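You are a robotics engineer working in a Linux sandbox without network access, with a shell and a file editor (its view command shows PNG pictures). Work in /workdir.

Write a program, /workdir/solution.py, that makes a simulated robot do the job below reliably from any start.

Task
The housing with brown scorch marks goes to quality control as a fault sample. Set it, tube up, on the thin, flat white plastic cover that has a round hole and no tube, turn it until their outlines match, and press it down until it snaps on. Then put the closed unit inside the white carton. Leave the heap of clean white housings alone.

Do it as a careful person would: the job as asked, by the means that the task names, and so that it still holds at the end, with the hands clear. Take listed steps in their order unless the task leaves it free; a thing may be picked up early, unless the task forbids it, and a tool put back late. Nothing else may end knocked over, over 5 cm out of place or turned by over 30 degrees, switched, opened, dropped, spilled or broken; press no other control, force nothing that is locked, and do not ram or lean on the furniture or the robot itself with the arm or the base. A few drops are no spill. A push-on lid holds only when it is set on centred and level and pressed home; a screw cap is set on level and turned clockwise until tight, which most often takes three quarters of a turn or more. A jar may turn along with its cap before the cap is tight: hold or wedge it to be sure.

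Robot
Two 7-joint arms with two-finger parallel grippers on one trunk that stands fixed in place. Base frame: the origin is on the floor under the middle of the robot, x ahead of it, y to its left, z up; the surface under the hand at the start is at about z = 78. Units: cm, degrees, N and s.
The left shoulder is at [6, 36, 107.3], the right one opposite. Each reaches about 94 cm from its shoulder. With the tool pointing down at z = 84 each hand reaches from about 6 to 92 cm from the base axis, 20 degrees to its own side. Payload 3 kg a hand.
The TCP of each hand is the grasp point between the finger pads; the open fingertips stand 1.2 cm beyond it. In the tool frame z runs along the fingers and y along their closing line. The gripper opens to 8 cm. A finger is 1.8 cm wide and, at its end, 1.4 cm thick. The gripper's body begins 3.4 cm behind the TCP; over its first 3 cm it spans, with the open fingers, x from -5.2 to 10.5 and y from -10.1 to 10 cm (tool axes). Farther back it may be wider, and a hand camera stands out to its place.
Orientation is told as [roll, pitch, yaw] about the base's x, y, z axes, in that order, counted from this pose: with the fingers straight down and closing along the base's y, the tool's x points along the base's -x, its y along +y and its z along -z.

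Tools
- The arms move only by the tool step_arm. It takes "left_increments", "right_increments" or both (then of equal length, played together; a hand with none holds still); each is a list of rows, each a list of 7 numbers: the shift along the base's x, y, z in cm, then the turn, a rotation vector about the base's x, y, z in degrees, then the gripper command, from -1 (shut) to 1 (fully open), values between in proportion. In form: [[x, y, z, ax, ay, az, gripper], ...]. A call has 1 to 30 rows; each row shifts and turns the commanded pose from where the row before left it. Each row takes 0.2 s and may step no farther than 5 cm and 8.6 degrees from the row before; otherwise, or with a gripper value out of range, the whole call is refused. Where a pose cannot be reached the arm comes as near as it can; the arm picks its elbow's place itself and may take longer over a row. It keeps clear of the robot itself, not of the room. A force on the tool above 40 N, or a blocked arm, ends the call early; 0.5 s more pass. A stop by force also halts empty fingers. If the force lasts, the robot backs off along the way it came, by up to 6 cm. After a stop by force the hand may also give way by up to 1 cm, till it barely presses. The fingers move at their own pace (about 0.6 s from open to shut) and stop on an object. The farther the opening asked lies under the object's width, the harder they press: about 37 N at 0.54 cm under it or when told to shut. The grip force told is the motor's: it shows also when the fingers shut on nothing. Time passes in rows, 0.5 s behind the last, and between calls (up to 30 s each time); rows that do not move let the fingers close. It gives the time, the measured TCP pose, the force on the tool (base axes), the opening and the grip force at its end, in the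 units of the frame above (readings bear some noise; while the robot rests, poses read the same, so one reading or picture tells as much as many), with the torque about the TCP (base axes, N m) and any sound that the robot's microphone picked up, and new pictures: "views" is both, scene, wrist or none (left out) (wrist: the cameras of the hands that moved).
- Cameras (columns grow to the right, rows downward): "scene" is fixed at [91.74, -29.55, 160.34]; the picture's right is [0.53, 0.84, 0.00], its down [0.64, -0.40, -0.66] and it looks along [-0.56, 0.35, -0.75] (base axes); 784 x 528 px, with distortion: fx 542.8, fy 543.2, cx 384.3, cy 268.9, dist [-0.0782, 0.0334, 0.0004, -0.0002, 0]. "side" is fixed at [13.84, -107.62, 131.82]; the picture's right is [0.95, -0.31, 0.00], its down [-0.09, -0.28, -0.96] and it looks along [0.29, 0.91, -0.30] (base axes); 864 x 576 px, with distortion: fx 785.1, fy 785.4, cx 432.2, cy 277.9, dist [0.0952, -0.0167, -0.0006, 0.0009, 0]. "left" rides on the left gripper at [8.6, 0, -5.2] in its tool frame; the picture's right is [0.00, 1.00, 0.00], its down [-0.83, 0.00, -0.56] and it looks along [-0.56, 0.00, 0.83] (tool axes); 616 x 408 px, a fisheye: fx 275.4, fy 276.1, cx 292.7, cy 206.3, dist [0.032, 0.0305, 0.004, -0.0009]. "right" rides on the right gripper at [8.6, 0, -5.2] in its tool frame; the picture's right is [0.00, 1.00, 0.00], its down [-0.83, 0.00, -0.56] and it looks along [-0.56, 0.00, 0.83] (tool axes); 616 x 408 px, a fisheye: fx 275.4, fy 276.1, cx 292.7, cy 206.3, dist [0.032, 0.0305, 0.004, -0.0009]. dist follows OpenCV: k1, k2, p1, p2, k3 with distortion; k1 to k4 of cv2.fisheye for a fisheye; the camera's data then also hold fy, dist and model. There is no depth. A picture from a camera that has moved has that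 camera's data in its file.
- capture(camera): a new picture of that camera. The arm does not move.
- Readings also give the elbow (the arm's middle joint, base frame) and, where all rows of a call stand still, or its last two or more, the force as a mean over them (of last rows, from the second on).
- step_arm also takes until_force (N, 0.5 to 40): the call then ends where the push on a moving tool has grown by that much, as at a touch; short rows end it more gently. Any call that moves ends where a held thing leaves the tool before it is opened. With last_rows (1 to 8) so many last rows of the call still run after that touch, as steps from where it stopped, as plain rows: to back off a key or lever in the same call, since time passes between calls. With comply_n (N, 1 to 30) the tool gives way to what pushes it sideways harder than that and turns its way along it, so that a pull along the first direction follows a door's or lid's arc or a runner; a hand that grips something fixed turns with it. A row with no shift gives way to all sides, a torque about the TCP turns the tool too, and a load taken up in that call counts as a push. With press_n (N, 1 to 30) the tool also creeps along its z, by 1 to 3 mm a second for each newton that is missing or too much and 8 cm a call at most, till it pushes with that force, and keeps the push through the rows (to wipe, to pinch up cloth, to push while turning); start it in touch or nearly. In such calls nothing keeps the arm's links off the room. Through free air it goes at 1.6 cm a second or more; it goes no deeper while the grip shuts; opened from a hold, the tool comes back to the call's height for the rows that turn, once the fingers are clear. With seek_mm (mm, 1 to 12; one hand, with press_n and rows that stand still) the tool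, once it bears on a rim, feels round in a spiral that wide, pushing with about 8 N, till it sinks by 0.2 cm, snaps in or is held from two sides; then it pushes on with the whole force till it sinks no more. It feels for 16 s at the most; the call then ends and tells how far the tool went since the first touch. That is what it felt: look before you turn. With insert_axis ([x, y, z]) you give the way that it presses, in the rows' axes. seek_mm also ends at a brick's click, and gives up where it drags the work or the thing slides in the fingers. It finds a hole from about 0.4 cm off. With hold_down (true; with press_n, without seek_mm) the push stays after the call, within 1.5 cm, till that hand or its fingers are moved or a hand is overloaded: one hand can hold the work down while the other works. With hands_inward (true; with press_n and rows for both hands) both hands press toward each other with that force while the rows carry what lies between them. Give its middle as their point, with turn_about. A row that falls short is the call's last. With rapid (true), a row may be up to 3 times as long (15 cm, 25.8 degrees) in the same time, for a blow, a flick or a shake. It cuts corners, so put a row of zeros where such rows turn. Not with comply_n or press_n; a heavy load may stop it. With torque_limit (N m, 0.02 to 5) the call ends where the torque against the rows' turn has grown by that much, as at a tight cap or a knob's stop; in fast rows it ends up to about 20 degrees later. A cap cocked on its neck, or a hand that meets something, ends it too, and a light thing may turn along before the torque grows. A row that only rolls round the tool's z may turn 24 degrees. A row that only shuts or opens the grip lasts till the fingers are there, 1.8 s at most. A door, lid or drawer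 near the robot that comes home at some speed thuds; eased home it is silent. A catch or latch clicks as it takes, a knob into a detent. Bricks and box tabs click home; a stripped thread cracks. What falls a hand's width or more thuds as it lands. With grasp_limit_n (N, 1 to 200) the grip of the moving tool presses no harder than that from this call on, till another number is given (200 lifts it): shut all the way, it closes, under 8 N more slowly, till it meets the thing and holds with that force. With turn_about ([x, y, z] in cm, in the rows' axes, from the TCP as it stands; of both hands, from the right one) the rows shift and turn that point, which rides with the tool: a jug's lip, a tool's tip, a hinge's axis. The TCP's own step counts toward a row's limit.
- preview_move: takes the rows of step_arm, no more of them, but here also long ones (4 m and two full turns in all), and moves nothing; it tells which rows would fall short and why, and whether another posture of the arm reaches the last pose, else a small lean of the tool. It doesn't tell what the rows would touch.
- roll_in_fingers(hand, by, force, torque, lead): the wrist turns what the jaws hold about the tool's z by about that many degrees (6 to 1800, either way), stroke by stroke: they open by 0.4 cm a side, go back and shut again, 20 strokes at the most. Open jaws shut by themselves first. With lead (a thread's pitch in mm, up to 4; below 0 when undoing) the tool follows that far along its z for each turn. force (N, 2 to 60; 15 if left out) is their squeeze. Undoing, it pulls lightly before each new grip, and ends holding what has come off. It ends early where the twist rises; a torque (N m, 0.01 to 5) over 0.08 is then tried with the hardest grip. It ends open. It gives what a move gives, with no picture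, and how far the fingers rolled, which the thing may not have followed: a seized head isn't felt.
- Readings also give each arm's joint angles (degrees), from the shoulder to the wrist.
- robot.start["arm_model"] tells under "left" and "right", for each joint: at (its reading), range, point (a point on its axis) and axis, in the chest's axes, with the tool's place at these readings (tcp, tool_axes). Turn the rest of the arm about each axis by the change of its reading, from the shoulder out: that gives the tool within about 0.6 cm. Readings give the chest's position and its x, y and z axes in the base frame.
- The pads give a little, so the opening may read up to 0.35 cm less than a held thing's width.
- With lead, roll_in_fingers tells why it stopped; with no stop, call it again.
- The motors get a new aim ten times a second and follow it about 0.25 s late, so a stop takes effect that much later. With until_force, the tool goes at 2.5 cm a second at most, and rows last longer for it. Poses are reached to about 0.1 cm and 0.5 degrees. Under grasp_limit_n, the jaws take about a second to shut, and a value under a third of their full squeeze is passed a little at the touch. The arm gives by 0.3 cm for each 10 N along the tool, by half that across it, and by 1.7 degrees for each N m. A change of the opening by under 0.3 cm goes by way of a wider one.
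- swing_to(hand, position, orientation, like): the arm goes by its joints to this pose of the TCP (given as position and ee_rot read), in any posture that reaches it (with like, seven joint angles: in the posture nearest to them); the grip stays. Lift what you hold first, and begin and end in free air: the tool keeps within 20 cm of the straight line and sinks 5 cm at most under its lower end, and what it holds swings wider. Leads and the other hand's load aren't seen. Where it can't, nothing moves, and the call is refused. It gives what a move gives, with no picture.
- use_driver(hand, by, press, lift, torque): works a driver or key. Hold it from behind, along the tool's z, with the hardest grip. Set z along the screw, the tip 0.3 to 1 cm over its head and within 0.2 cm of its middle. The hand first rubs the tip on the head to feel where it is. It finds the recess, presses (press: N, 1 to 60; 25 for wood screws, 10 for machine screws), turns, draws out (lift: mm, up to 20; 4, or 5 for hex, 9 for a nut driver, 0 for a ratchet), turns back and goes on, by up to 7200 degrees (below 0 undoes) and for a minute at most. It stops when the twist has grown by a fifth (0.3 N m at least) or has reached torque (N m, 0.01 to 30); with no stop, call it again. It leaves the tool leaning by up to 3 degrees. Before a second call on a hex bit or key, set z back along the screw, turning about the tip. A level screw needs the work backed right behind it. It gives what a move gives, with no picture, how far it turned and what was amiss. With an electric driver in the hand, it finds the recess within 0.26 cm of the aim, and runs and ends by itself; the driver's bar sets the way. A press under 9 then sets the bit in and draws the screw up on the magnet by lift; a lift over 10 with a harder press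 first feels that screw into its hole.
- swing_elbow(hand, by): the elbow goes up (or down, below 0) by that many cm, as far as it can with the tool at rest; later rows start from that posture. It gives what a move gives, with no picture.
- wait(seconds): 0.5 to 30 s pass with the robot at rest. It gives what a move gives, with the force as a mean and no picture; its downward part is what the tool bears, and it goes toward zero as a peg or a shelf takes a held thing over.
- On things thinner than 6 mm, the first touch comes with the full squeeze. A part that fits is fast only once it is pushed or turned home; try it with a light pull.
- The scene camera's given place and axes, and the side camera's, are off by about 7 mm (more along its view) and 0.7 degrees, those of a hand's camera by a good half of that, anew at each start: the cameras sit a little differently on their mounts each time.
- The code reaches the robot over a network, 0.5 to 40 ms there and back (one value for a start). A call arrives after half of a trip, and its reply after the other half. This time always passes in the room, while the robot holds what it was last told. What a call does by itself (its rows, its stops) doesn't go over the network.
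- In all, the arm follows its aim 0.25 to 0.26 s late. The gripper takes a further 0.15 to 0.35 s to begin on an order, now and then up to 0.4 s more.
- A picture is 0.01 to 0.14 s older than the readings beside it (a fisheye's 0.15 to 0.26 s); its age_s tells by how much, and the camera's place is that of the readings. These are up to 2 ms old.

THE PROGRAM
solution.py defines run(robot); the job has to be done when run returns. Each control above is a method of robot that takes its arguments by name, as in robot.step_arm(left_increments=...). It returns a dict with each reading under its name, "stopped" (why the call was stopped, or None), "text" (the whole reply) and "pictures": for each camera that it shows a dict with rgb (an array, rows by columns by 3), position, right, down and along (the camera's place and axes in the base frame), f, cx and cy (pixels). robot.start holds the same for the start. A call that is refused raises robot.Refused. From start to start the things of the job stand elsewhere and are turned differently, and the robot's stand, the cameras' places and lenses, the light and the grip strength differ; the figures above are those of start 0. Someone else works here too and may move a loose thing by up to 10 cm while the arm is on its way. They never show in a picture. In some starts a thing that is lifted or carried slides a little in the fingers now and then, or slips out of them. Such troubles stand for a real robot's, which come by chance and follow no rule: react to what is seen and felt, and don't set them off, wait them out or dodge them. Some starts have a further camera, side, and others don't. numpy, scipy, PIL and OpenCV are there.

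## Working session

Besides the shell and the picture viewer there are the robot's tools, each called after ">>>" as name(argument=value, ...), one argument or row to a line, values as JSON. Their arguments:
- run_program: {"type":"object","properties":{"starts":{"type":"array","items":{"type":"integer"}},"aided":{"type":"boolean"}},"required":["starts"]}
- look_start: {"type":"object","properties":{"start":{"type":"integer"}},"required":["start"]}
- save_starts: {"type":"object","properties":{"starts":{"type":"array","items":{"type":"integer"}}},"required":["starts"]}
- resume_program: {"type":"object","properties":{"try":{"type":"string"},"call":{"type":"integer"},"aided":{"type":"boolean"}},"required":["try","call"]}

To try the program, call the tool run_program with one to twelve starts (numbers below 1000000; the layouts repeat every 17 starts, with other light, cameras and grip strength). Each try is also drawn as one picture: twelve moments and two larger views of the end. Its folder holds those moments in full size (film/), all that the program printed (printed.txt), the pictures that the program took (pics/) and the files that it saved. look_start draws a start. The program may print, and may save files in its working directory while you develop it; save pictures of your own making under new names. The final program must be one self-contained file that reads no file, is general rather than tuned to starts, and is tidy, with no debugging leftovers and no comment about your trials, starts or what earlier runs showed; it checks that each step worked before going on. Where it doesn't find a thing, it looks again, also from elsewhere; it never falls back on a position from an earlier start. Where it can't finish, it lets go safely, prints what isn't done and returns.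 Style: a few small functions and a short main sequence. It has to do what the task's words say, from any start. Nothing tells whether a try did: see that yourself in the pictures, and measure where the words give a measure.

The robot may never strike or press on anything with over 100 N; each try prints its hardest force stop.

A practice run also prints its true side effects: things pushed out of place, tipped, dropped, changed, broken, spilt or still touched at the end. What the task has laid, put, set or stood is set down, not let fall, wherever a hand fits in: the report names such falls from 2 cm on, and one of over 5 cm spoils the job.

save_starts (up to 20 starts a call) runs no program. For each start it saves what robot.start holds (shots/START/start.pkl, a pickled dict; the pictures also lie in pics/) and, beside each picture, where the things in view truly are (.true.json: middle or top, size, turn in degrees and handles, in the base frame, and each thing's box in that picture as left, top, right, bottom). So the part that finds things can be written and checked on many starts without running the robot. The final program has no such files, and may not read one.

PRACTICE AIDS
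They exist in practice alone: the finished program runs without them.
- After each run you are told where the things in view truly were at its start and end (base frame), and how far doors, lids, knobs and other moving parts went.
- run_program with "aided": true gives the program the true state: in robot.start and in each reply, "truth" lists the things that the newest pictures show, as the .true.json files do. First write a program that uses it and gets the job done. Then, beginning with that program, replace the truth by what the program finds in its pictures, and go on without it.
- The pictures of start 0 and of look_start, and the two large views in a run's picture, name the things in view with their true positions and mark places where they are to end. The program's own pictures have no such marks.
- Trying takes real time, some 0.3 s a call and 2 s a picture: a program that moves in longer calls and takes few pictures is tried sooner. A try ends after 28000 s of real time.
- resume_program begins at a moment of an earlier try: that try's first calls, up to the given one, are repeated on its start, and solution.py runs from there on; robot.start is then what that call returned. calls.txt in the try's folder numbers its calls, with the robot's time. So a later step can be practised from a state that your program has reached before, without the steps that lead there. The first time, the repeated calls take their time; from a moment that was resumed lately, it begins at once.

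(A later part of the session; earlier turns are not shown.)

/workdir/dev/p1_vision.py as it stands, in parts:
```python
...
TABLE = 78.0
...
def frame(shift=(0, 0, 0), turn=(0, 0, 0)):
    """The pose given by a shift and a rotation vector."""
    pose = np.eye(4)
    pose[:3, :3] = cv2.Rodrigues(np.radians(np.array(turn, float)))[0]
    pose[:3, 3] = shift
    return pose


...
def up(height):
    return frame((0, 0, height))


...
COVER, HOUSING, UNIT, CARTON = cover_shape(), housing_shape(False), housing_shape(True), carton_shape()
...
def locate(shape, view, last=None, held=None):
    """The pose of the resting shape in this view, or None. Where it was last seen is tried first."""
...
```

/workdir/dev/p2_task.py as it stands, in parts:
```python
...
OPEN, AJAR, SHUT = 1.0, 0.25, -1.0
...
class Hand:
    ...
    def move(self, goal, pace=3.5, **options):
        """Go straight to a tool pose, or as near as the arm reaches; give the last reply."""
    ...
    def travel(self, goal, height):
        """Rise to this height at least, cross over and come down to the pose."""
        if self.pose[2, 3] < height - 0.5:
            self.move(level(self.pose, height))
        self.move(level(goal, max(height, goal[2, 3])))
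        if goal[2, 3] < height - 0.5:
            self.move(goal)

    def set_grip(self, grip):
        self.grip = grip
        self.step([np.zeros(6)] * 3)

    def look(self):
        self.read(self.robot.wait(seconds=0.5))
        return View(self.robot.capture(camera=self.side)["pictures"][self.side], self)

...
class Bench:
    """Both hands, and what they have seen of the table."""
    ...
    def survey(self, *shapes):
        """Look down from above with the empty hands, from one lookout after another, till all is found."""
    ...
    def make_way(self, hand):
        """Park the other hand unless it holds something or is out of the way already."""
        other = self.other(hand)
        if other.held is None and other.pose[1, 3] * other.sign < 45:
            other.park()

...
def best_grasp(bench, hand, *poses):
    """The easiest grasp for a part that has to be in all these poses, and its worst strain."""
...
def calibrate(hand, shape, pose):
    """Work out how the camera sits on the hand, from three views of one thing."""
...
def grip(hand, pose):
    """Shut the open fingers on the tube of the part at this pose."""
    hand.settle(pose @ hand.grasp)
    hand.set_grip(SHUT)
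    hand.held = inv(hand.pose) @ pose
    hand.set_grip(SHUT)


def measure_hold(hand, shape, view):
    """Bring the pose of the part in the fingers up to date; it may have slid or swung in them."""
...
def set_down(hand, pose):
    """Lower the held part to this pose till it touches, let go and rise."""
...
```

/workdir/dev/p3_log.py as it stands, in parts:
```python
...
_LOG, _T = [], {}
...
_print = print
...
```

>>> run_program(
  starts=[10,11,12,13,14,15,16,17,18,19,20,21],
)

```text
start 10: the program ran to its end; ended at 120 s after 70 calls; force stops 0; side effects: none; picture: runs/011_start10/film.png
truly, at the start (base frame, cm): plastic cover middle [55.7, -34.8, 78.9], turned 21.0 degrees; white carton middle [49.3, 23.4, 82.6], turned -48.0 degrees; carton top flap middle [58.0, 31.6, 89.7], turned to -6.0 degrees (shut 90.0, open -6.0); steel pin middle [68.4, 17.6, 78.6], turned 57.0 degrees; steel pin middle [68.3, 15.6, 78.6], turned -131.0 degrees; steel pin middle [68.7, 16.1, 78.6], turned -159.0 degrees; steel pin middle [69.7, 16.9, 78.9], turned 166.0 degrees; steel pin middle [69.6, 17.6, 78.6], turned 13.0 degrees; steel pin middle [68.6, 14.7, 78.6], turned 87.0 degrees; steel pin middle [69.9, 15.4, 78.8], turned 151.0 degrees; steel pin middle [68.4, 12.8, 78.6], turned 7.0 degrees; steel pin middle [70.0, 15.6, 78.6], turned -146.0 degrees; steel pin middle [70.4, 16.6, 78.6], turned -163.0 degrees; steel pin middle [68.8, 13.0, 78.6], turned 2.0 degrees; steel pin middle [71.2, 17.3, 78.8], turned -13.0 degrees; steel pin middle [70.3, 13.9, 78.9], turned -6.0 degrees
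truly, at the end (base frame, cm): plastic cover middle [48.1, 26.0, 79.1], turned 73.0 degrees; white carton middle [49.3, 23.4, 82.6], turned -48.0 degrees; carton top flap middle [58.0, 31.6, 89.7], turned to -6.0 degrees (shut 90.0, open -6.0); scorched housing middle [47.4, 25.2, 81.6], turned 73.0 degrees; carton side flap middle [32.1, 26.2, 82.1], turned to 14.0 degrees (shut 90.0, open 14.0); carton end flap middle [39.0, 33.5, 79.1], turned to 10.9 degrees (shut 90.0, open 12.0); steel pin middle [68.4, 17.6, 78.6], turned 57.0 degrees; steel pin middle [68.3, 15.6, 78.6], turned -131.0 degrees; steel pin middle [68.7, 16.1, 78.6], turned -159.0 degrees; steel pin middle [69.6, 17.6, 78.6], turned 13.0 degrees; steel pin middle [69.7, 16.9, 78.9], turned 166.0 degrees; steel pin middle [68.6, 14.7, 78.6], turned 87.0 degrees; steel pin middle [68.4, 12.8, 78.6], turned 7.0 degrees; steel pin middle [69.9, 15.4, 78.8], turned 151.0 degrees; steel pin middle [70.0, 15.6, 78.6], turned -146.0 degrees; steel pin middle [70.4, 16.6, 78.6], turned -163.0 degrees
truly, parts that move: carton top flap turns from 90 (shut) to -6 (open) degrees: -6 at the start, -6 to -6 on the way, -6 at the end; carton end flap turns from 90 (shut) to 12 (open) degrees: 11 at the start, 10.9 to 11 on the way, 10.9 at the end; carton side flap turns from 90 (shut) to 14 (open) degrees: 14 at the start, 14 to 14 on the way, 14 at the end; bench scale tare button slides from 0 (shut) to 2 (open) mm: -0 at the start, -0 to -0 on the way, -0 at the end
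Done: the closed unit lies in the carton.

start 11: the program ran to its end; ended at 471 s after 228 calls; force stops 0; side effects: none; picture: runs/011_start11/film.png
truly, at the start (base frame, cm): plastic cover middle [72.1, -21.3, 78.9], turned -112.0 degrees; white carton middle [71.2, 21.2, 82.6], turned -176.0 degrees; carton top flap middle [72.3, 9.4, 89.7], turned to -6.0 degrees (shut 90.0, open -6.0)
truly, at the end (base frame, cm): plastic cover middle [72.1, -21.3, 78.9], turned -112.0 degrees; white carton middle [71.2, 21.2, 82.6], turned -176.0 degrees
truly, parts that move: carton top flap turns from 90 (shut) to -6 (open) degrees: -6 at the start, -6 to -6 on the way, -6 at the end
Setback: the part is out of reach.
Setback: the part is out of reach.
Setback: the part is out of reach.
Setback: the part is out of reach.
Setback: the part is out of reach.
Setback: the part is out of reach.
Setback: the part is out of reach.
Setback: the part is out of reach.
Not done: the unit is not closed and not in the carton.

start 12: the program ran to its end; ended at 113 s after 72 calls; force stops 0; side effects: none; picture: runs/011_start12/film.png
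truly, at the start (base frame, cm): plastic cover middle [55.8, -17.1, 78.9], turned 168.0 degrees; white carton middle [63.4, 14.3, 82.6], turned -9.0 degrees; carton top flap middle [65.1, 26.1, 89.7], turned to -6.0 degrees (shut 90.0, open -6.0); carton end flap middle [49.0, 15.9, 79.1], turned to 11.0 degrees (shut 90.0, open 12.0); carton side flap middle [48.2, 5.8, 82.1], turned to 14.0 degrees (shut 90.0, open 14.0); scorched housing middle [73.0, -10.3, 79.7], turned -90.0 degrees
truly, at the end (base frame, cm): plastic cover middle [61.1, 11.8, 79.1], turned -50.0 degrees; white carton middle [63.4, 14.3, 82.6], turned -9.0 degrees; carton top flap middle [65.1, 26.1, 89.7], turned to -6.0 degrees (shut 90.0, open -6.0); scorched housing middle [60.8, 12.8, 81.6], turned -51.0 degrees; carton side flap middle [48.2, 5.8, 82.1], turned to 14.0 degrees (shut 90.0, open 14.0); carton end flap middle [49.0, 15.9, 79.1], turned to 10.9 degrees (shut 90.0, open 12.0); steel pin middle [78.4, 7.6, 78.6], turned 57.0 degrees; steel pin middle [78.3, 5.6, 78.6], turned -131.0 degrees; steel pin middle [78.7, 6.1, 78.6], turned -159.0 degrees; steel pin middle [79.6, 7.6, 78.6], turned 13.0 degrees; steel pin middle [79.7, 6.9, 78.9], turned 166.0 degrees; steel pin middle [78.6, 4.7, 78.6], turned 87.0 degrees; steel pin middle [79.9, 5.4, 78.8], turned 151.0 degrees; steel pin middle [80.0, 5.6, 78.6], turned -146.0 degrees; steel pin middle [78.4, 2.8, 78.6], turned 7.0 degrees; steel pin middle [80.4, 6.6, 78.6], turned -163.0 degrees
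truly, parts that move: carton top flap turns from 90 (shut) to -6 (open) degrees: -6 at the start, -6 to -6 on the way, -6 at the end; carton end flap turns from 90 (shut) to 12 (open) degrees: 11 at the start, 10.9 to 11 on the way, 10.9 at the end; carton side flap turns from 90 (shut) to 14 (open) degrees: 14 at the start, 14 to 14 on the way, 14 at the end
Done: the closed unit lies in the carton.

start 13: the program ran to its end; ended at 317 s after 184 calls; force stops 0; side effects: none; picture: runs/011_start13/film.png
truly, at the start (base frame, cm): plastic cover middle [65.8, -27.7, 78.9], turned -66.0 degrees; white carton middle [37.5, 36.9, 82.6], turned -89.0 degrees; press ram middle [82.9, -7.0, 101.8], slid to -0.0 (shut -0.1, open 4.7); scorched housing middle [48.0, -5.3, 79.7], turned -90.0 degrees; carton top flap middle [49.4, 37.4, 89.7], turned to -6.0 degrees (shut 90.0, open -6.0); plastic housing middle [69.9, 23.2, 80.2], turned -56.0 degrees; press lever middle [92.7, -13.4, 104.5], turned to -0.0 degrees (shut 0.0, open 128.0); plastic housing middle [72.5, 14.2, 81.8], turned 3.0 degrees; plastic housing middle [72.3, 29.5, 79.7], turned -150.0 degrees; plastic housing middle [75.5, 20.0, 79.9], turned 123.0 degrees; plastic housing middle [66.8, 14.9, 79.7], turned -81.0 degrees; plastic housing middle [81.1, 24.7, 81.5], turned 43.0 degrees; plastic housing middle [70.5, 6.5, 79.7], turned 30.0 degrees; plastic housing middle [81.0, 13.3, 80.0], turned 159.0 degrees; pin dish middle [55.0, 10.0, 78.7], turned -90.0 degrees; black pawl middle [68.5, -41.7, 78.6], turned -159.0 degrees
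truly, at the end (base frame, cm): plastic cover middle [40.4, 37.8, 79.1], turned -15.0 degrees; white carton middle [37.5, 36.9, 82.6], turned -89.0 degrees; carton top flap middle [49.4, 37.4, 89.7], turned to -6.0 degrees (shut 90.0, open -6.0); scorched housing middle [39.5, 38.4, 81.6], turned -16.0 degrees; carton end flap middle [36.5, 51.3, 79.1], turned to 10.9 degrees (shut 90.0, open 12.0); carton side flap middle [26.4, 50.4, 82.1], turned to 14.0 degrees (shut 90.0, open 14.0); bench scale tare button middle [55.4, 45.5, 79.9], slid to -0.0 (shut 0.0, open 0.2); bench scale middle [64.0, 51.0, 78.9], turned -90.0 degrees; plastic housing middle [69.9, 23.2, 80.2], turned -56.0 degrees; pin dish middle [55.0, 10.0, 78.7], turned -90.0 degrees; plastic housing middle [72.3, 29.5, 79.7], turned -150.0 degrees; sponge middle [60.0, 67.5, 79.6]; plastic housing middle [66.8, 14.9, 79.7], turned -81.0 degrees; black pawl middle [67.8, -44.3, 78.2], turned -14.0 degrees; black pawl middle [69.0, -45.5, 78.8], turned -120.0 degrees; black pawl middle [68.5, -42.9, 78.4], turned -79.0 degrees
truly, parts that move: press ram slides from -1 (shut) to 47 (open) mm: -0 at the start, -0 to -0 on the way, -0 at the end; carton top flap turns from 90 (shut) to -6 (open) degrees: -6 at the start, -6 to -6 on the way, -6 at the end; press lever turns from 0 (shut) to 128 (open) degrees: -0 at the start, -0 to -0 on the way, -0 at the end; carton end flap turns from 90 (shut) to 12 (open) degrees: 11 at the start, 10.9 to 11 on the way, 10.9 at the end; carton side flap turns from 90 (shut) to 14 (open) degrees: 14 at the start, 14 to 14 on the way, 14 at the end; bench scale tare button slides from 0 (shut) to 2 (open) mm: -0 at the start, -0 to -0 on the way, -0 at the end
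Setback: the tube is not between the fingers.
Setback: the tube is not between the fingers.
Setback: the tube is not between the fingers.
Done: the closed unit lies in the carton.

start 14: the program ran to its end; ended at 265 s after 129 calls; force stops 0; side effects: none; picture: runs/011_start14/film.png
truly, at the start (base frame, cm): plastic cover middle [64.7, -39.5, 78.9], turned -31.0 degrees; white carton middle [47.5, 38.7, 82.6], turned -30.0 degrees; scorched housing middle [63.0, -5.3, 79.7], turned -90.0 degrees; carton top flap middle [53.2, 49.1, 89.7], turned to -6.0 degrees (shut 90.0, open -6.0); pin dish middle [70.0, 10.0, 78.7], turned -90.0 degrees; carton side flap middle [30.3, 36.0, 82.1], turned to 14.0 degrees (shut 90.0, open 14.0)
truly, at the end (base frame, cm): plastic cover middle [64.7, -39.5, 78.9], turned -31.0 degrees; white carton middle [47.5, 38.7, 82.6], turned -30.0 degrees; scorched housing middle [63.0, -5.3, 79.7], turned -90.0 degrees; steel pin middle [71.7, 8.9, 78.8], turned 41.0 degrees; carton top flap middle [53.2, 49.1, 89.7], turned to -6.0 degrees (shut 90.0, open -6.0); pin dish middle [70.0, 10.0, 78.7], turned -90.0 degrees; steel pin middle [86.4, -5.5, 78.2], turned -130.0 degrees; steel pin middle [86.1, -2.8, 78.2], turned -155.0 degrees; plastic housing middle [85.5, 6.5, 79.7], turned 30.0 degrees; steel pin middle [86.7, -10.3, 78.2], turned -20.0 degrees; steel pin middle [88.0, -8.6, 78.2], turned -80.0 degrees; steel pin middle [87.2, 0.3, 78.2], turned -110.0 degrees; steel pin middle [88.8, -5.6, 78.2], turned -85.0 degrees; steel pin middle [88.9, -2.5, 78.2], turned -80.0 degrees; steel pin middle [89.3, -4.1, 78.2], turned -80.0 degrees; steel pin middle [89.5, -4.6, 78.2], turned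 -95.0 degrees
truly, parts that move: carton top flap turns from 90 (shut) to -6 (open) degrees: -6 at the start, -6 to -6 on the way, -6 at the end; carton side flap turns from 90 (shut) to 14 (open) degrees: 14 at the start, 14 to 14 on the way, 14 at the end; carton end flap turns from 90 (shut) to 12 (open) degrees: 11 at the start, 11 to 11 on the way, 11 at the end; bench scale tare button slides from 0 (shut) to 2 (open) mm: -0 at the start, -0 to -0 on the way, -0 at the end; press ram slides from -1 (shut) to 47 (open) mm: -0 at the start, -0 to -0 on the way, -0 at the end
Setback: the views of the thing do not agree.
Setback: the views of the thing do not agree.
Setback: the views of the thing do not agree.
Setback: the views of the thing do not agree.
Setback: the views of the thing do not agree.
Setback: the views of the thing do not agree.
Setback: the views of the thing do not agree.
Setback: the views of the thing do not agree.
Not done: the unit is not closed and not in the carton.

start 15: the program ran to its end; ended at 120 s after 76 calls; force stops 0; side effects: none; picture: runs/011_start15/film.png
truly, at the start (base frame, cm): plastic cover middle [55.9, -34.3, 78.9], turned -152.0 degrees; white carton middle [55.4, 19.5, 82.6], turned -100.0 degrees; carton top flap middle [67.2, 17.7, 89.7], turned to -6.0 degrees (shut 90.0, open -6.0); carton side flap middle [47.1, 34.8, 82.1], turned to 14.0 degrees (shut 90.0, open 14.0); carton end flap middle [57.1, 33.8, 79.1], turned to 11.0 degrees (shut 90.0, open 12.0); pin dish middle [75.0, 15.0, 78.7], turned -90.0 degrees; scorched housing middle [68.0, -0.3, 79.7], turned -90.0 degrees; plastic housing middle [86.8, 19.9, 79.7], turned -81.0 degrees
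truly, at the end (base frame, cm): plastic cover middle [55.0, 22.3, 79.1], turned 9.0 degrees; white carton middle [55.4, 19.5, 82.6], turned -100.0 degrees; carton top flap middle [67.2, 17.7, 89.7], turned to -6.0 degrees (shut 90.0, open -6.0); scorched housing middle [53.9, 22.5, 81.6], turned 9.0 degrees; carton side flap middle [47.1, 34.8, 82.1], turned to 14.0 degrees (shut 90.0, open 14.0); carton end flap middle [57.1, 33.8, 79.1], turned to 10.9 degrees (shut 90.0, open 12.0); pin dish middle [75.0, 15.0, 78.7], turned -90.0 degrees; steel pin middle [76.2, 17.2, 78.8], turned -13.0 degrees; steel pin middle [76.3, 17.3, 78.6], turned -118.0 degrees; steel pin middle [76.1, 15.3, 78.6], turned 161.0 degrees; steel pin middle [76.4, 14.4, 78.6], turned -12.0 degrees; steel pin middle [76.7, 13.9, 78.8], turned 41.0 degrees; steel pin middle [76.6, 13.2, 78.6], turned 130.0 degrees; steel pin middle [76.5, 12.5, 78.6], turned 137.0 degrees; steel pin middle [76.5, 12.1, 78.8], turned 38.0 degrees; plastic housing middle [86.8, 19.9, 79.7], turned -81.0 degrees
truly, parts that move: carton top flap turns from 90 (shut) to -6 (open) degrees: -6 at the start, -6 to -6 on the way, -6 at the end; carton side flap turns from 90 (shut) to 14 (open) degrees: 14 at the start, 14 to 14 on the way, 14 at the end; carton end flap turns from 90 (shut) to 12 (open) degrees: 11 at the start, 10.9 to 11 on the way, 10.9 at the end; bench scale tare button slides from 0 (shut) to 2 (open) mm: -0 at the start, -0 to -0 on the way, -0 at the end
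Done: the closed unit lies in the carton.

start 16: the program ran to its end; ended at 194 s after 93 calls; force stops 0; side effects: none; picture: runs/011_start16/film.png
truly, at the start (base frame, cm): plastic cover middle [65.2, -28.8, 78.9], turned 70.0 degrees; white carton middle [56.0, 2.6, 82.6], turned 5.0 degrees; carton top flap middle [54.7, 14.5, 89.7], turned to -6.0 degrees (shut 90.0, open -6.0); carton end flap middle [41.7, 0.5, 79.1], turned to 11.0 degrees (shut 90.0, open 12.0); carton side flap middle [43.4, -9.4, 82.1], turned to 14.0 degrees (shut 90.0, open 14.0)
truly, at the end (base frame, cm): plastic cover middle [65.2, -28.8, 78.9], turned 70.0 degrees; white carton middle [56.0, 2.6, 82.6], turned 5.0 degrees; carton top flap middle [54.7, 14.5, 89.7], turned to -6.0 degrees (shut 90.0, open -6.0)
truly, parts that move: carton top flap turns from 90 (shut) to -6 (open) degrees: -6 at the start, -6 to -6 on the way, -6 at the end; carton end flap turns from 90 (shut) to 12 (open) degrees: 11 at the start, 11 to 11 on the way, 11 at the end; carton side flap turns from 90 (shut) to 14 (open) degrees: 14 at the start, 14 to 14 on the way, 14 at the end; press ram slides from -1 (shut) to 47 (open) mm: -0 at the start, -0 to -0 on the way, -0 at the end
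Setback: the tube is not between the fingers.
Setback: the part is out of reach.
Setback: the part is out of reach.
Setback: the part is out of reach.
Setback: the part is out of reach.
Setback: the part is out of reach.
Setback: the part is out of reach.
Setback: the part is out of reach.
Not done: the unit is not closed and not in the carton.

start 17: the program ran to its end; ended at 131 s after 87 calls; force stops 0; side effects: none; picture: runs/011_start17/film.png
truly, at the start (base frame, cm): plastic cover middle [53.3, -19.9, 78.9], turned 12.0 degrees; white carton middle [50.3, 16.2, 82.6], turned -9.0 degrees; carton top flap middle [51.9, 28.0, 89.7], turned to -6.0 degrees (shut 90.0, open -6.0); carton end flap middle [35.9, 17.6, 79.1], turned to 11.0 degrees (shut 90.0, open 12.0); carton side flap middle [35.2, 7.6, 82.1], turned to 14.0 degrees (shut 90.0, open 14.0); steel pin middle [73.4, 12.6, 78.6], turned 57.0 degrees; steel pin middle [73.3, 10.6, 78.6], turned -131.0 degrees; steel pin middle [73.7, 11.1, 78.6], turned -159.0 degrees; steel pin middle [74.7, 11.9, 78.9], turned 166.0 degrees; steel pin middle [74.6, 12.6, 78.6], turned 13.0 degrees; steel pin middle [73.6, 9.7, 78.6], turned 87.0 degrees; steel pin middle [74.9, 10.4, 78.8], turned 151.0 degrees; steel pin middle [73.4, 7.8, 78.6], turned 7.0 degrees; steel pin middle [75.0, 10.6, 78.6], turned -146.0 degrees; steel pin middle [75.4, 11.5, 78.6], turned -163.0 degrees; steel pin middle [73.8, 7.9, 78.6], turned 2.0 degrees
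truly, at the end (base frame, cm): plastic cover middle [49.0, 18.8, 79.1], turned 15.0 degrees; white carton middle [50.3, 16.2, 82.6], turned -9.0 degrees; carton top flap middle [51.9, 28.0, 89.7], turned to -6.0 degrees (shut 90.0, open -6.0); scorched housing middle [47.9, 18.9, 81.6], turned 14.0 degrees; carton end flap middle [35.9, 17.6, 79.1], turned to 10.9 degrees (shut 90.0, open 12.0); carton side flap middle [35.2, 7.6, 82.1], turned to 14.0 degrees (shut 90.0, open 14.0); steel pin middle [73.4, 12.6, 78.6], turned 57.0 degrees; steel pin middle [73.3, 10.6, 78.6], turned -131.0 degrees; steel pin middle [73.7, 11.1, 78.6], turned -159.0 degrees; steel pin middle [73.6, 9.7, 78.6], turned 87.0 degrees; steel pin middle [74.6, 12.6, 78.6], turned 13.0 degrees; steel pin middle [74.7, 11.9, 78.9], turned 166.0 degrees; steel pin middle [73.4, 7.8, 78.6], turned 7.0 degrees; steel pin middle [73.8, 7.9, 78.6], turned 2.0 degrees; steel pin middle [74.9, 10.4, 78.8], turned 151.0 degrees; steel pin middle [75.0, 10.6, 78.6], turned -146.0 degrees
truly, parts that move: carton top flap turns from 90 (shut) to -6 (open) degrees: -6 at the start, -6 to -6 on the way, -6 at the end; carton end flap turns from 90 (shut) to 12 (open) degrees: 11 at the start, 10.9 to 11 on the way, 10.9 at the end; carton side flap turns from 90 (shut) to 14 (open) degrees: 14 at the start, 14 to 14 on the way, 14 at the end; press ram slides from -1 (shut) to 47 (open) mm: -0 at the start, -0 to -0 on the way, -0 at the end
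Done: the closed unit lies in the carton.

start 18: the program ran to its end; ended at 299 s after 171 calls; force stops 0; side effects: none; picture: runs/011_start18/film.png
truly, at the start (base frame, cm): plastic cover middle [67.6, -22.6, 78.9], turned 131.0 degrees; white carton middle [52.3, 45.9, 82.6], turned -67.0 degrees; carton top flap middle [63.2, 50.7, 89.7], turned to -6.0 degrees (shut 90.0, open -6.0); carton side flap middle [37.1, 54.3, 82.1], turned to 14.0 degrees (shut 90.0, open 14.0); carton end flap middle [46.0, 58.9, 79.1], turned to 11.0 degrees (shut 90.0, open 12.0); bench scale tare button middle [75.4, 50.5, 79.9], slid to -0.0 (shut 0.0, open 0.2); steel pin middle [73.4, 17.6, 78.6], turned 57.0 degrees; steel pin middle [73.3, 15.6, 78.6], turned -131.0 degrees; pin dish middle [75.0, 15.0, 78.7], turned -90.0 degrees
truly, at the end (base frame, cm): plastic cover middle [51.0, 47.2, 79.1], turned -114.0 degrees; white carton middle [52.3, 45.9, 82.6], turned -67.0 degrees; carton top flap middle [63.2, 50.7, 89.7], turned to -6.0 degrees (shut 90.0, open -6.0); scorched housing middle [51.7, 48.0, 81.6], turned -114.0 degrees; carton end flap middle [46.0, 58.9, 79.1], turned to 10.9 degrees (shut 90.0, open 12.0); carton side flap middle [37.1, 54.3, 82.1], turned to 14.0 degrees (shut 90.0, open 14.0); bench scale tare button middle [75.4, 50.5, 79.9], slid to -0.0 (shut 0.0, open 0.2); bench scale middle [84.0, 56.0, 78.9], turned -90.0 degrees; sponge middle [80.0, 72.5, 79.6]; steel pin middle [73.4, 17.6, 78.6], turned 57.0 degrees; steel pin middle [73.3, 15.6, 78.6], turned -131.0 degrees
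truly, parts that move: carton top flap turns from 90 (shut) to -6 (open) degrees: -6 at the start, -6 to -6 on the way, -6 at the end; carton side flap turns from 90 (shut) to 14 (open) degrees: 14 at the start, 14 to 14 on the way, 14 at the end; carton end flap turns from 90 (shut) to 12 (open) degrees: 11 at the start, 10.9 to 11 on the way, 10.9 at the end; bench scale tare button slides from 0 (shut) to 2 (open) mm: -0 at the start, -0 to -0 on the way, -0 at the end
Setback: the tube is not between the fingers.
Setback: the tube is not between the fingers.
Setback: the tube is not between the fingers.
Done: the closed unit lies in the carton.

start 19: the program ran to its end; ended at 276 s after 164 calls; force stops 0; side effects: none; picture: runs/011_start19/film.png
truly, at the start (base frame, cm): plastic cover middle [70.2, -38.9, 78.9], turned -100.0 degrees; white carton middle [53.0, 33.0, 82.6], turned 9.0 degrees; carton top flap middle [51.0, 44.7, 89.7], turned to -6.0 degrees (shut 90.0, open -6.0); carton side flap middle [41.2, 20.3, 82.1], turned to 14.0 degrees (shut 90.0, open 14.0); scorched housing middle [68.0, -0.3, 79.7], turned -90.0 degrees; carton end flap middle [38.9, 30.1, 79.1], turned to 11.0 degrees (shut 90.0, open 12.0); steel pin middle [76.2, 17.2, 78.8], turned -13.0 degrees; steel pin middle [75.4, 16.5, 78.6], turned -163.0 degrees; pin dish middle [75.0, 15.0, 78.7], turned -90.0 degrees; steel pin middle [75.3, 13.9, 78.9], turned -6.0 degrees; steel pin middle [76.1, 15.3, 78.6], turned 161.0 degrees
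truly, at the end (base frame, cm): plastic cover middle [52.7, 30.1, 79.1], turned -33.0 degrees; white carton middle [53.0, 33.0, 82.6], turned 9.0 degrees; carton top flap middle [51.0, 44.7, 89.7], turned to -6.0 degrees (shut 90.0, open -6.0); scorched housing middle [52.0, 31.0, 81.6], turned -33.0 degrees; carton side flap middle [41.2, 20.3, 82.1], turned to 14.0 degrees (shut 90.0, open 14.0); carton end flap middle [38.9, 30.1, 79.1], turned to 10.9 degrees (shut 90.0, open 12.0); steel pin middle [75.4, 16.5, 78.6], turned -163.0 degrees; steel pin middle [76.2, 17.2, 78.8], turned -13.0 degrees; pin dish middle [75.0, 15.0, 78.7], turned -90.0 degrees; bench scale tare button middle [75.4, 50.5, 79.9], slid to -0.0 (shut 0.0, open 0.2); steel pin middle [75.3, 13.9, 78.9], turned -6.0 degrees; steel pin middle [76.1, 15.3, 78.6], turned 161.0 degrees; plastic housing middle [89.9, 28.2, 80.2], turned -56.0 degrees; plastic housing middle [86.8, 19.9, 79.7], turned -81.0 degrees; plastic housing middle [92.3, 34.5, 79.7], turned -150.0 degrees
truly, parts that move: carton top flap turns from 90 (shut) to -6 (open) degrees: -6 at the start, -6 to -6 on the way, -6 at the end; carton side flap turns from 90 (shut) to 14 (open) degrees: 14 at the start, 14 to 14 on the way, 14 at the end; carton end flap turns from 90 (shut) to 12 (open) degrees: 11 at the start, 10.9 to 11 on the way, 10.9 at the end; press ram slides from -1 (shut) to 47 (open) mm: -0 at the start, -0 to -0 on the way, -0 at the end; bench scale tare button slides from 0 (shut) to 2 (open) mm: -0 at the start, -0 to -0 on the way, -0 at the end
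Setback: the tube is not between the fingers.
Setback: the tube is not between the fingers.
Done: the closed unit lies in the carton.

start 20: the program ran to its end; ended at 286 s after 159 calls; force stops 0; side effects: none; picture: runs/011_start20/film.png
truly, at the start (base frame, cm): plastic cover middle [78.6, -14.5, 78.9], turned 19.0 degrees; white carton middle [59.8, 22.2, 82.6], turned -90.0 degrees; carton top flap middle [71.7, 22.4, 89.7], turned to -6.0 degrees (shut 90.0, open -6.0); carton side flap middle [49.0, 35.9, 82.1], turned to 14.0 degrees (shut 90.0, open 14.0); carton end flap middle [59.0, 36.6, 79.1], turned to 11.0 degrees (shut 90.0, open 12.0); scorched housing middle [63.0, -10.3, 79.7], turned -90.0 degrees; press ram middle [97.9, -12.0, 101.8], slid to -0.0 (shut -0.1, open 4.7); steel pin middle [68.4, 7.6, 78.6], turned 57.0 degrees; steel pin middle [69.6, 7.6, 78.6], turned 13.0 degrees; steel pin middle [68.7, 6.1, 78.6], turned -159.0 degrees; steel pin middle [68.3, 5.6, 78.6], turned -131.0 degrees; bench scale tare button middle [70.4, 40.5, 79.9], slid to -0.0 (shut 0.0, open 0.2); steel pin middle [68.6, 4.7, 78.6], turned 87.0 degrees; steel pin middle [71.2, 7.2, 78.8], turned -13.0 degrees; steel pin middle [71.3, 7.3, 78.6], turned -118.0 degrees; steel pin middle [70.0, 5.6, 78.6], turned -146.0 degrees
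truly, at the end (base frame, cm): plastic cover middle [58.2, 25.7, 79.1], turned 67.0 degrees; white carton middle [59.8, 22.2, 82.6], turned -90.0 degrees; carton top flap middle [71.7, 22.4, 89.7], turned to -6.0 degrees (shut 90.0, open -6.0); scorched housing middle [57.5, 24.9, 81.6], turned 67.0 degrees; carton side flap middle [49.0, 35.9, 82.1], turned to 14.0 degrees (shut 90.0, open 14.0); carton end flap middle [59.0, 36.6, 79.1], turned to 10.9 degrees (shut 90.0, open 12.0); bench scale tare button middle [70.4, 40.5, 79.9], slid to -0.0 (shut 0.0, open 0.2); steel pin middle [68.4, 7.6, 78.6], turned 57.0 degrees; steel pin middle [69.6, 7.6, 78.6], turned 13.0 degrees; steel pin middle [68.7, 6.1, 78.6], turned -159.0 degrees; steel pin middle [68.3, 5.6, 78.6], turned -131.0 degrees; steel pin middle [71.2, 7.2, 78.8], turned -13.0 degrees; steel pin middle [71.3, 7.3, 78.6], turned -118.0 degrees; steel pin middle [69.9, 5.4, 78.8], turned 151.0 degrees; steel pin middle [70.0, 5.6, 78.6], turned -146.0 degrees; steel pin middle [68.6, 4.7, 78.6], turned 87.0 degrees
truly, parts that move: carton top flap turns from 90 (shut) to -6 (open) degrees: -6 at the start, -6 to -6 on the way, -6 at the end; carton side flap turns from 90 (shut) to 14 (open) degrees: 14 at the start, 14 to 14 on the way, 14 at the end; carton end flap turns from 90 (shut) to 12 (open) degrees: 11 at the start, 10.9 to 11 on the way, 10.9 at the end; press ram slides from -1 (shut) to 47 (open) mm: -0 at the start, -0 to -0 on the way, -0 at the end; bench scale tare button slides from 0 (shut) to 2 (open) mm: -0 at the start, -0 to -0 on the way, -0 at the end
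Setback: the tube is not between the fingers.
Setback: the tube is not between the fingers.
Setback: the tube is not between the fingers.
Setback: the tube is not between the fingers.
Done: the closed unit lies in the carton.

start 21: the program ran to its end; ended at 115 s after 76 calls; force stops 0; side effects: none; picture: runs/011_start21/film.png
truly, at the start (base frame, cm): plastic cover middle [78.8, -26.5, 78.9], turned -122.0 degrees; white carton middle [51.9, 18.1, 82.6], turned 167.0 degrees; carton top flap middle [49.4, 6.5, 89.7], turned to -6.0 degrees (shut 90.0, open -6.0); carton side flap middle [67.6, 25.6, 82.1], turned to 14.0 degrees (shut 90.0, open 14.0); carton end flap middle [66.1, 15.6, 79.1], turned to 11.0 degrees (shut 90.0, open 12.0); black pawl middle [88.5, -41.7, 78.6], turned -159.0 degrees; scorched housing middle [68.0, -5.3, 79.7], turned -90.0 degrees; black pawl middle [88.5, -42.9, 78.4], turned -79.0 degrees; black pawl middle [87.8, -44.3, 78.2], turned -14.0 degrees; black pawl middle [90.0, -42.0, 78.6], turned 66.0 degrees; black pawl middle [89.3, -44.1, 78.6], turned -135.0 degrees; black pawl middle [89.8, -42.5, 78.2], turned -96.0 degrees; black pawl middle [90.0, -46.5, 78.6], turned -126.0 degrees
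truly, at the end (base frame, cm): plastic cover middle [54.4, 18.8, 79.1], turned -108.0 degrees; white carton middle [51.9, 18.1, 82.6], turned 167.0 degrees; carton top flap middle [49.4, 6.5, 89.7], turned to -6.0 degrees (shut 90.0, open -6.0); scorched housing middle [55.1, 19.6, 81.6], turned -108.0 degrees; carton side flap middle [67.6, 25.6, 82.1], turned to 14.0 degrees (shut 90.0, open 14.0); carton end flap middle [66.1, 15.6, 79.1], turned to 10.9 degrees (shut 90.0, open 12.0); steel pin middle [73.4, 12.6, 78.6], turned 57.0 degrees; steel pin middle [73.3, 10.6, 78.6], turned -131.0 degrees; steel pin middle [73.7, 11.1, 78.6], turned -159.0 degrees; steel pin middle [74.6, 12.6, 78.6], turned 13.0 degrees; steel pin middle [74.7, 11.9, 78.9], turned 166.0 degrees; steel pin middle [73.6, 9.7, 78.6], turned 87.0 degrees; steel pin middle [74.9, 10.4, 78.8], turned 151.0 degrees; steel pin middle [75.0, 10.6, 78.6], turned -146.0 degrees; steel pin middle [75.4, 11.5, 78.6], turned -163.0 degrees; steel pin middle [73.4, 7.8, 78.6], turned 7.0 degrees
truly, parts that move: carton top flap turns from 90 (shut) to -6 (open) degrees: -6 at the start, -6 to -6 on the way, -6 at the end; carton side flap turns from 90 (shut) to 14 (open) degrees: 14 at the start, 14 to 14 on the way, 14 at the end; carton end flap turns from 90 (shut) to 12 (open) degrees: 11 at the start, 10.9 to 11 on the way, 10.9 at the end; press ram slides from -1 (shut) to 47 (open) mm: -0 at the start, -0 to -0 on the way, -0 at the end; bench scale tare button slides from 0 (shut) to 2 (open) mm: -0 at the start, -0 to -0 on the way, -0 at the end
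Done: the closed unit lies in the carton.
```

```bash
cd /workdir; dev/sum.sh 011
```

```text
start10 pick press snap down | car0.77 hou0.66 cov0.83 hol0.70
start11 no-housing@v0 no-housing@v1 no-housing@v2 no-housing@v3 [68] Setback: the part is out of reach. no-housing@v8 no-housing@v9 no-housing@v10 no-housing@v11 [129] Setback: the part is out of reach. no-housing@v13 no-housing@v14 no-housing@v15 no-housing@v16 [186] Setback: the part is out of reach. no-housing@v18 no-housing@v19 no-housing@v20 no-housing@v21 [242] Setback: the part is out of reach. no-housing@v23 no-housing@v24 no-housing@v25 no-housing@v26 [299] Setback: the part is out of reach. no-housing@v28 no-housing@v29 no-housing@v30 no-housing@v31 [357] Setback: the part is out of reach. n | car0.74 cov0.82 hou0.61
start12 pick press snap down | car0.70 hou0.52 cov0.84 hol0.76
start13 pick [56] Setback: the tube is not between the fingers. pick [95] Setback: the tube is not between the fingers. pick [139] Setback: the tube is not between the fingers. pick press snap down pick down | car0.69 hou0.57 cov0.83 hol0.60 uni0.52
start14 [26] Setback: the views of the thing do not agree. [58] Setback: the views of the thing do not agree. [91] Setback: the views of the thing do not agree. [123] Setback: the views of the thing do not agree. [158] Setback: the views of the thing do not agree. [192] Setback: the views of the thing do not agree. [226] Setback: the views of the thing do not agree. [258] Setback: the views of the thing do not agree. [265] Not done: the unit is not closed and not in the carton. | car0.68 hou0.51 cov0.71
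start15 pick press snap down | car0.65 hou0.63 cov0.81 hol0.75
start16 pick [51] Setback: the tube is not between the fingers. [87] Setback: the part is out of reach. [110] Setback: the part is out of reach. [126] Setback: the part is out of reach. [143] Setback: the part is out of reach. [161] Setback: the part is out of reach. [176] Setback: the part is out of reach. [192] Setback: the part is out of reach. [194] Not done: the unit is not closed and not in the carton. | car0.67 hou0.61 cov0.81
start17 pick slide@v6 0.,-0.21,-0.86 [-5.7 1. -0.2] press snap down | car0.71 hou0.60 cov0.82 hol0.69
start18 pick press snap down pick [152] Setback: the tube is not between the fingers. pick THUD [194] Setback: the tube is not between the fingers. pick [236] Setback: the tube is not between the fingers. pick down | car0.66 hou0.67 cov0.84 hol0.83 uni0.63
start19 pick slide@v6 -0.01,-0.23,-1.83 [-2.8 -1.2 5.1] press snap [102] Setback: the tube is not between the fingers. pick down pick THUD [210] Setback: the tube is not between the fingers. pick down | car0.59 hou0.64 cov0.85 hol0.61 uni0.61
start20 pick [48] Setback: the tube is not between the fingers. pick [86] Setback: the tube is not between the fingers. pick [125] Setback: the tube is not between the fingers. pick [170] Setback: the tube is not between the fingers. pick press snap down | car0.77 hou0.63 cov0.84 hol0.68
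start21 pick press snap down | car0.73 hou0.65 cov0.81 hol0.76
```

```bash
cd /workdir && for s in 13 18 19 20 16; do echo "== $s"; grep -h "left the tool\|Setback\|pick gap\|heard" runs/011_start$s/log.txt | sed 's/stopped in//; s/(right hand)//; s/Setback: //' | cut -c1-150 | head -12; done; echo == 11; head -22 runs/011_start11/log.txt | cut -c1-140; echo == 14; head -8 runs/011_start14/log.txt | cut -c1-140
```

```text
== 13
[55] pick gap 2.47
[56] ## the tube is not between the fingers.
[94] pick gap 2.45
[95]    right []  row 2 : the held thing left the tool [48.1, -6.0, 87.39] [0.4, 0.4, 0.6] 0.02
[95] ## the tube is not between the fingers.
[138] pick gap 2.45
[139] ## the tube is not between the fingers.
[183] pick gap 2.48
[211]    right ['heard: snap']  row 11 : TOUCH [65.73, -26.18, 82.04] [-0.4, 0.2, 0.5] 2.48
[292] pick gap 2.44
== 18
[54] pick gap 2.5
[76]    right ['heard: snap']  row 11 : TOUCH [68.15, -23.94, 81.99] [1.1, 0.0, 1.8] 2.5
[150] pick gap 2.51
[152]    left []  row 5 (left hand): the held thing left the tool [56.08, -13.67, 99.25] [0.2, 0.3, -0.5] 0.03
[152] ## the tube is not between the fingers.
[191] pick gap 2.51
[194]    left ['heard: thud']  row 4 (left hand): the held thing left the tool [56.97, -6.64, 98.92] [-1.1, 1.3, 1.0] 0.0
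[194] ## the tube is not between the fingers.
[234] pick gap 2.51
[236] ## the tube is not between the fingers.
[237]    right []  row 1 (left hand): the held thing left the tool [42.11, -50.06, 113.76] [-0.2, -0.3, 0.2] 7.99
[274] pick gap 2.49
== 19
[50] pick gap 2.45
[74]    right ['heard: snap']  row 12 : TOUCH [71.14, -37.5, 83.76] [-0.1, 0.1, 0.9] 2.38
[102]    right []  row 9 : the held thing left the tool [56.04, -20.87, 86.34] [0.2, 0.6, 0.6] 0.0
[102] ## the tube is not between the fingers.
[142] pick gap 2.51
[208] pick gap 2.43
[210]    left ['heard: thud'] None [53.27, -15.08, 98.97] [0.2, 0.6, -0.7] 0.0
[210] ## the tube is not between the fingers.
[211]    right []  row 2 (left hand): the held thing left the tool [41.98, -49.99, 113.86] [0.2, 0.0, 0.4] 7.99
[252] pick gap 2.48
== 20
[46] pick gap 2.53
[48]    right []  row 2 : the held thing left the tool [63.07, -10.01, 86.97] [1.0, 0.0, 0.5] 0.0
[48] ## the tube is not between the fingers.
[85] pick gap 2.52
[86] ## the tube is not between the fingers.
[122] pick gap 2.52
[125]    right []  row 8 : the held thing left the tool [69.22, -12.59, 87.29] [0.0, -1.3, -1.5] 0.01
[125] ## the tube is not between the fingers.
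[170] pick gap 2.56
[170] ## the tube is not between the fingers.
[216] pick gap 2.51
[242]    right ['heard: snap']  row 13 : TOUCH [77.21, -14.41, 82.0] [-0.2, 0.3, 0.0] 2.51
== 16
[50] pick gap 2.44
[51] ## the tube is not between the fingers.
[87] ## the part is out of reach.
[110] ## the part is out of reach.
[126] ## the part is out of reach.
[143] ## the part is out of reach.
[161] ## the part is out of reach.
[176] ## the part is out of reach.
[192] ## the part is out of reach.
== 11
[8] v0 r carton (71.39,20.73,77.90) y-175.7 l0.2 0.75
[8] v0 r housing None 
[8] v0 r cover (72.62,-20.63,79.43) y-112.2 l12.9 0.83
[21] v1 l housing None 
[31] v2 r housing None 
[37] v3 l housing None 
[48] v4 r housing (83.06,-0.22,77.61) y-90.1 l0.1 0.63
[48] best_grasp right strain 2.58 lean 20 twist [-20] reach [-1]
[59] v5 l housing (83.12,-0.43,77.58) y-90.1 l0.2 0.71
[64] v6 l housing (83.44,-0.21,77.60) y-90.2 l0.1 0.64
[68] v7 l housing (83.45,0.17,77.61) y-90.2 l0.3 0.66
[68] calibrate [-0.28  0.02 -0.49  0.17  0.    0.03] (83.08,-0.02,77.95) y-90.2 l0.0
[68] best_grasp left strain 2.67 lean 20 twist [55] reach [0]
[68] ## Setback: the part is out of reach.
[84] v8 r carton (71.39,20.74,77.89) y-175.8 l0.2 0.74
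[84] v8 r housing None 
[84] v8 r cover (72.60,-20.63,79.49) y-112.2 l12.9 0.84
[96] v9 l housing None 
[105] v10 r housing None 
[112] v11 l housing None 
[123] v12 r housing (83.06,-0.22,77.60) y-89.9 l0.1 0.62
[123] best_grasp right strain 2.60 lean 20 twist [-20] reach [-1]
== 14
[6] v0 r carton (46.66,38.51,78.44) y-30.1 l0.3 0.70
[6] v0 r housing (62.04,-5.08,78.15) y-89.7 l0.1 0.52
[6] v0 r cover (62.81,-39.08,80.23) y-31.6 l12.9 0.74
[6] best_grasp right strain 0.01 lean 0 twist [-4] reach [15]
[17] v1 r housing (61.89,-5.43,78.21) y-90.3 l0.1 0.71
[22] v2 r housing (62.72,-6.19,78.22) y-90.2 l0.2 0.70
[26] v3 r housing (63.77,-5.97,78.24) y-90.1 l0.2 0.71
[26] ## Setback: the views of the thing do not agree.
```

```bash
cd /workdir && cat > dev/x1.py <<'E'

def run(robot):
    bench = Bench(robot); hand = bench.hands[0]
    pose, = bench.survey(HOUSING)
    bench.make_way(hand); pose = calibrate(hand, HOUSING, pose)
    home = pose.copy(); out=[]
    g0,_ = best_grasp(bench, hand, pose)
    for i in range(16):
        depth = (2.35, 2.95)[i % 2]; pace=(3.5,1.0)[i//2%2]
        hand.grip = AJAR
        g = g0.copy(); g[2,3]=depth
        hand.travel(pose @ up(6) @ g, TABLE+8)
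        pose = locate(HOUSING, hand.look(), pose)
        if pose is None: break
        hand.grasp = g; grip(hand, pose); t0=_T['t']; gap=hand.gap
        try:
            hand.move(up(4) @ home @ g, pace); hand.move(frame((0,-8,4)) @ home @ g, pace); hand.move(up(4) @ home @ g, pace)
            measure_hold(hand, HOUSING, hand.look())
            out.append(f'{depth} p{pace} gap {gap}: slide {(hand.held@g)[2,3]:.2f}')
            set_down(hand, home); pose = home
        except Trouble as e:
            out.append(f'{depth} p{pace} gap {gap}: OUT after {_T["t"]-t0:.1f}'); hand.held=None; hand.set_grip(AJAR)
            hand.travel(up(14) @ home @ g, TABLE+14); pose = locate(HOUSING, hand.look(), home)
            if pose is None: break
    _print(' | '.join(out))
E
cat dev/p1_vision.py dev/p2_task.py dev/p3_log.py dev/x1.py > solution.py; sed -n 1,12p runs/011_start16/log.txt | cut -c1-150 | tail -9; sed -n 13,20p runs/011_start16/log.txt | cut -c1-150
```

```text
[9] best_grasp right strain 0.77 lean 0 twist [49] reach [7]
[18] v1 r housing (73.21,-10.16,78.08) y-90.1 l0.1 0.79
[22] v2 r housing (73.27,-9.89,78.07) y-89.9 l0.1 0.82
[27] v3 r housing (73.10,-9.71,78.11) y-89.9 l0.1 0.81
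[27] calibrate [ 0.18 -0.19 -0.03  0.    0.12  0.06] (72.99,-9.97,78.01) y-90.0 l0.1
[27] best_grasp right strain 1.02 lean 10 twist [94, -93] reach [4, 26]
[32] v4 r housing (72.98,-9.99,78.02) y-89.7 l0.1 0.84
[39] v5 r housing (72.97,-9.99,78.04) y-89.4 l0.1 0.81
[50] pick gap 2.44
[51] ## Setback: the tube is not between the fingers.
[64] v6 r carton (56.01,2.67,78.04) y5.5 l0.1 0.67
[64] v6 r housing (71.81,-10.22,77.98) y-89.6 l0.0 0.61
[64] v6 r cover (64.65,-29.64,79.68) y68.9 l12.8 0.81
[64] best_grasp right strain 1.26 lean 0 twist [14] reach [8]
[78] v7 l housing (72.15,-9.38,77.94) y-89.5 l0.4 0.81
[82] v8 l housing (71.34,-9.44,77.87) y-89.9 l0.5 0.78
[87] v9 l housing (70.95,-10.11,77.88) y-89.9 l0.4 0.75
```

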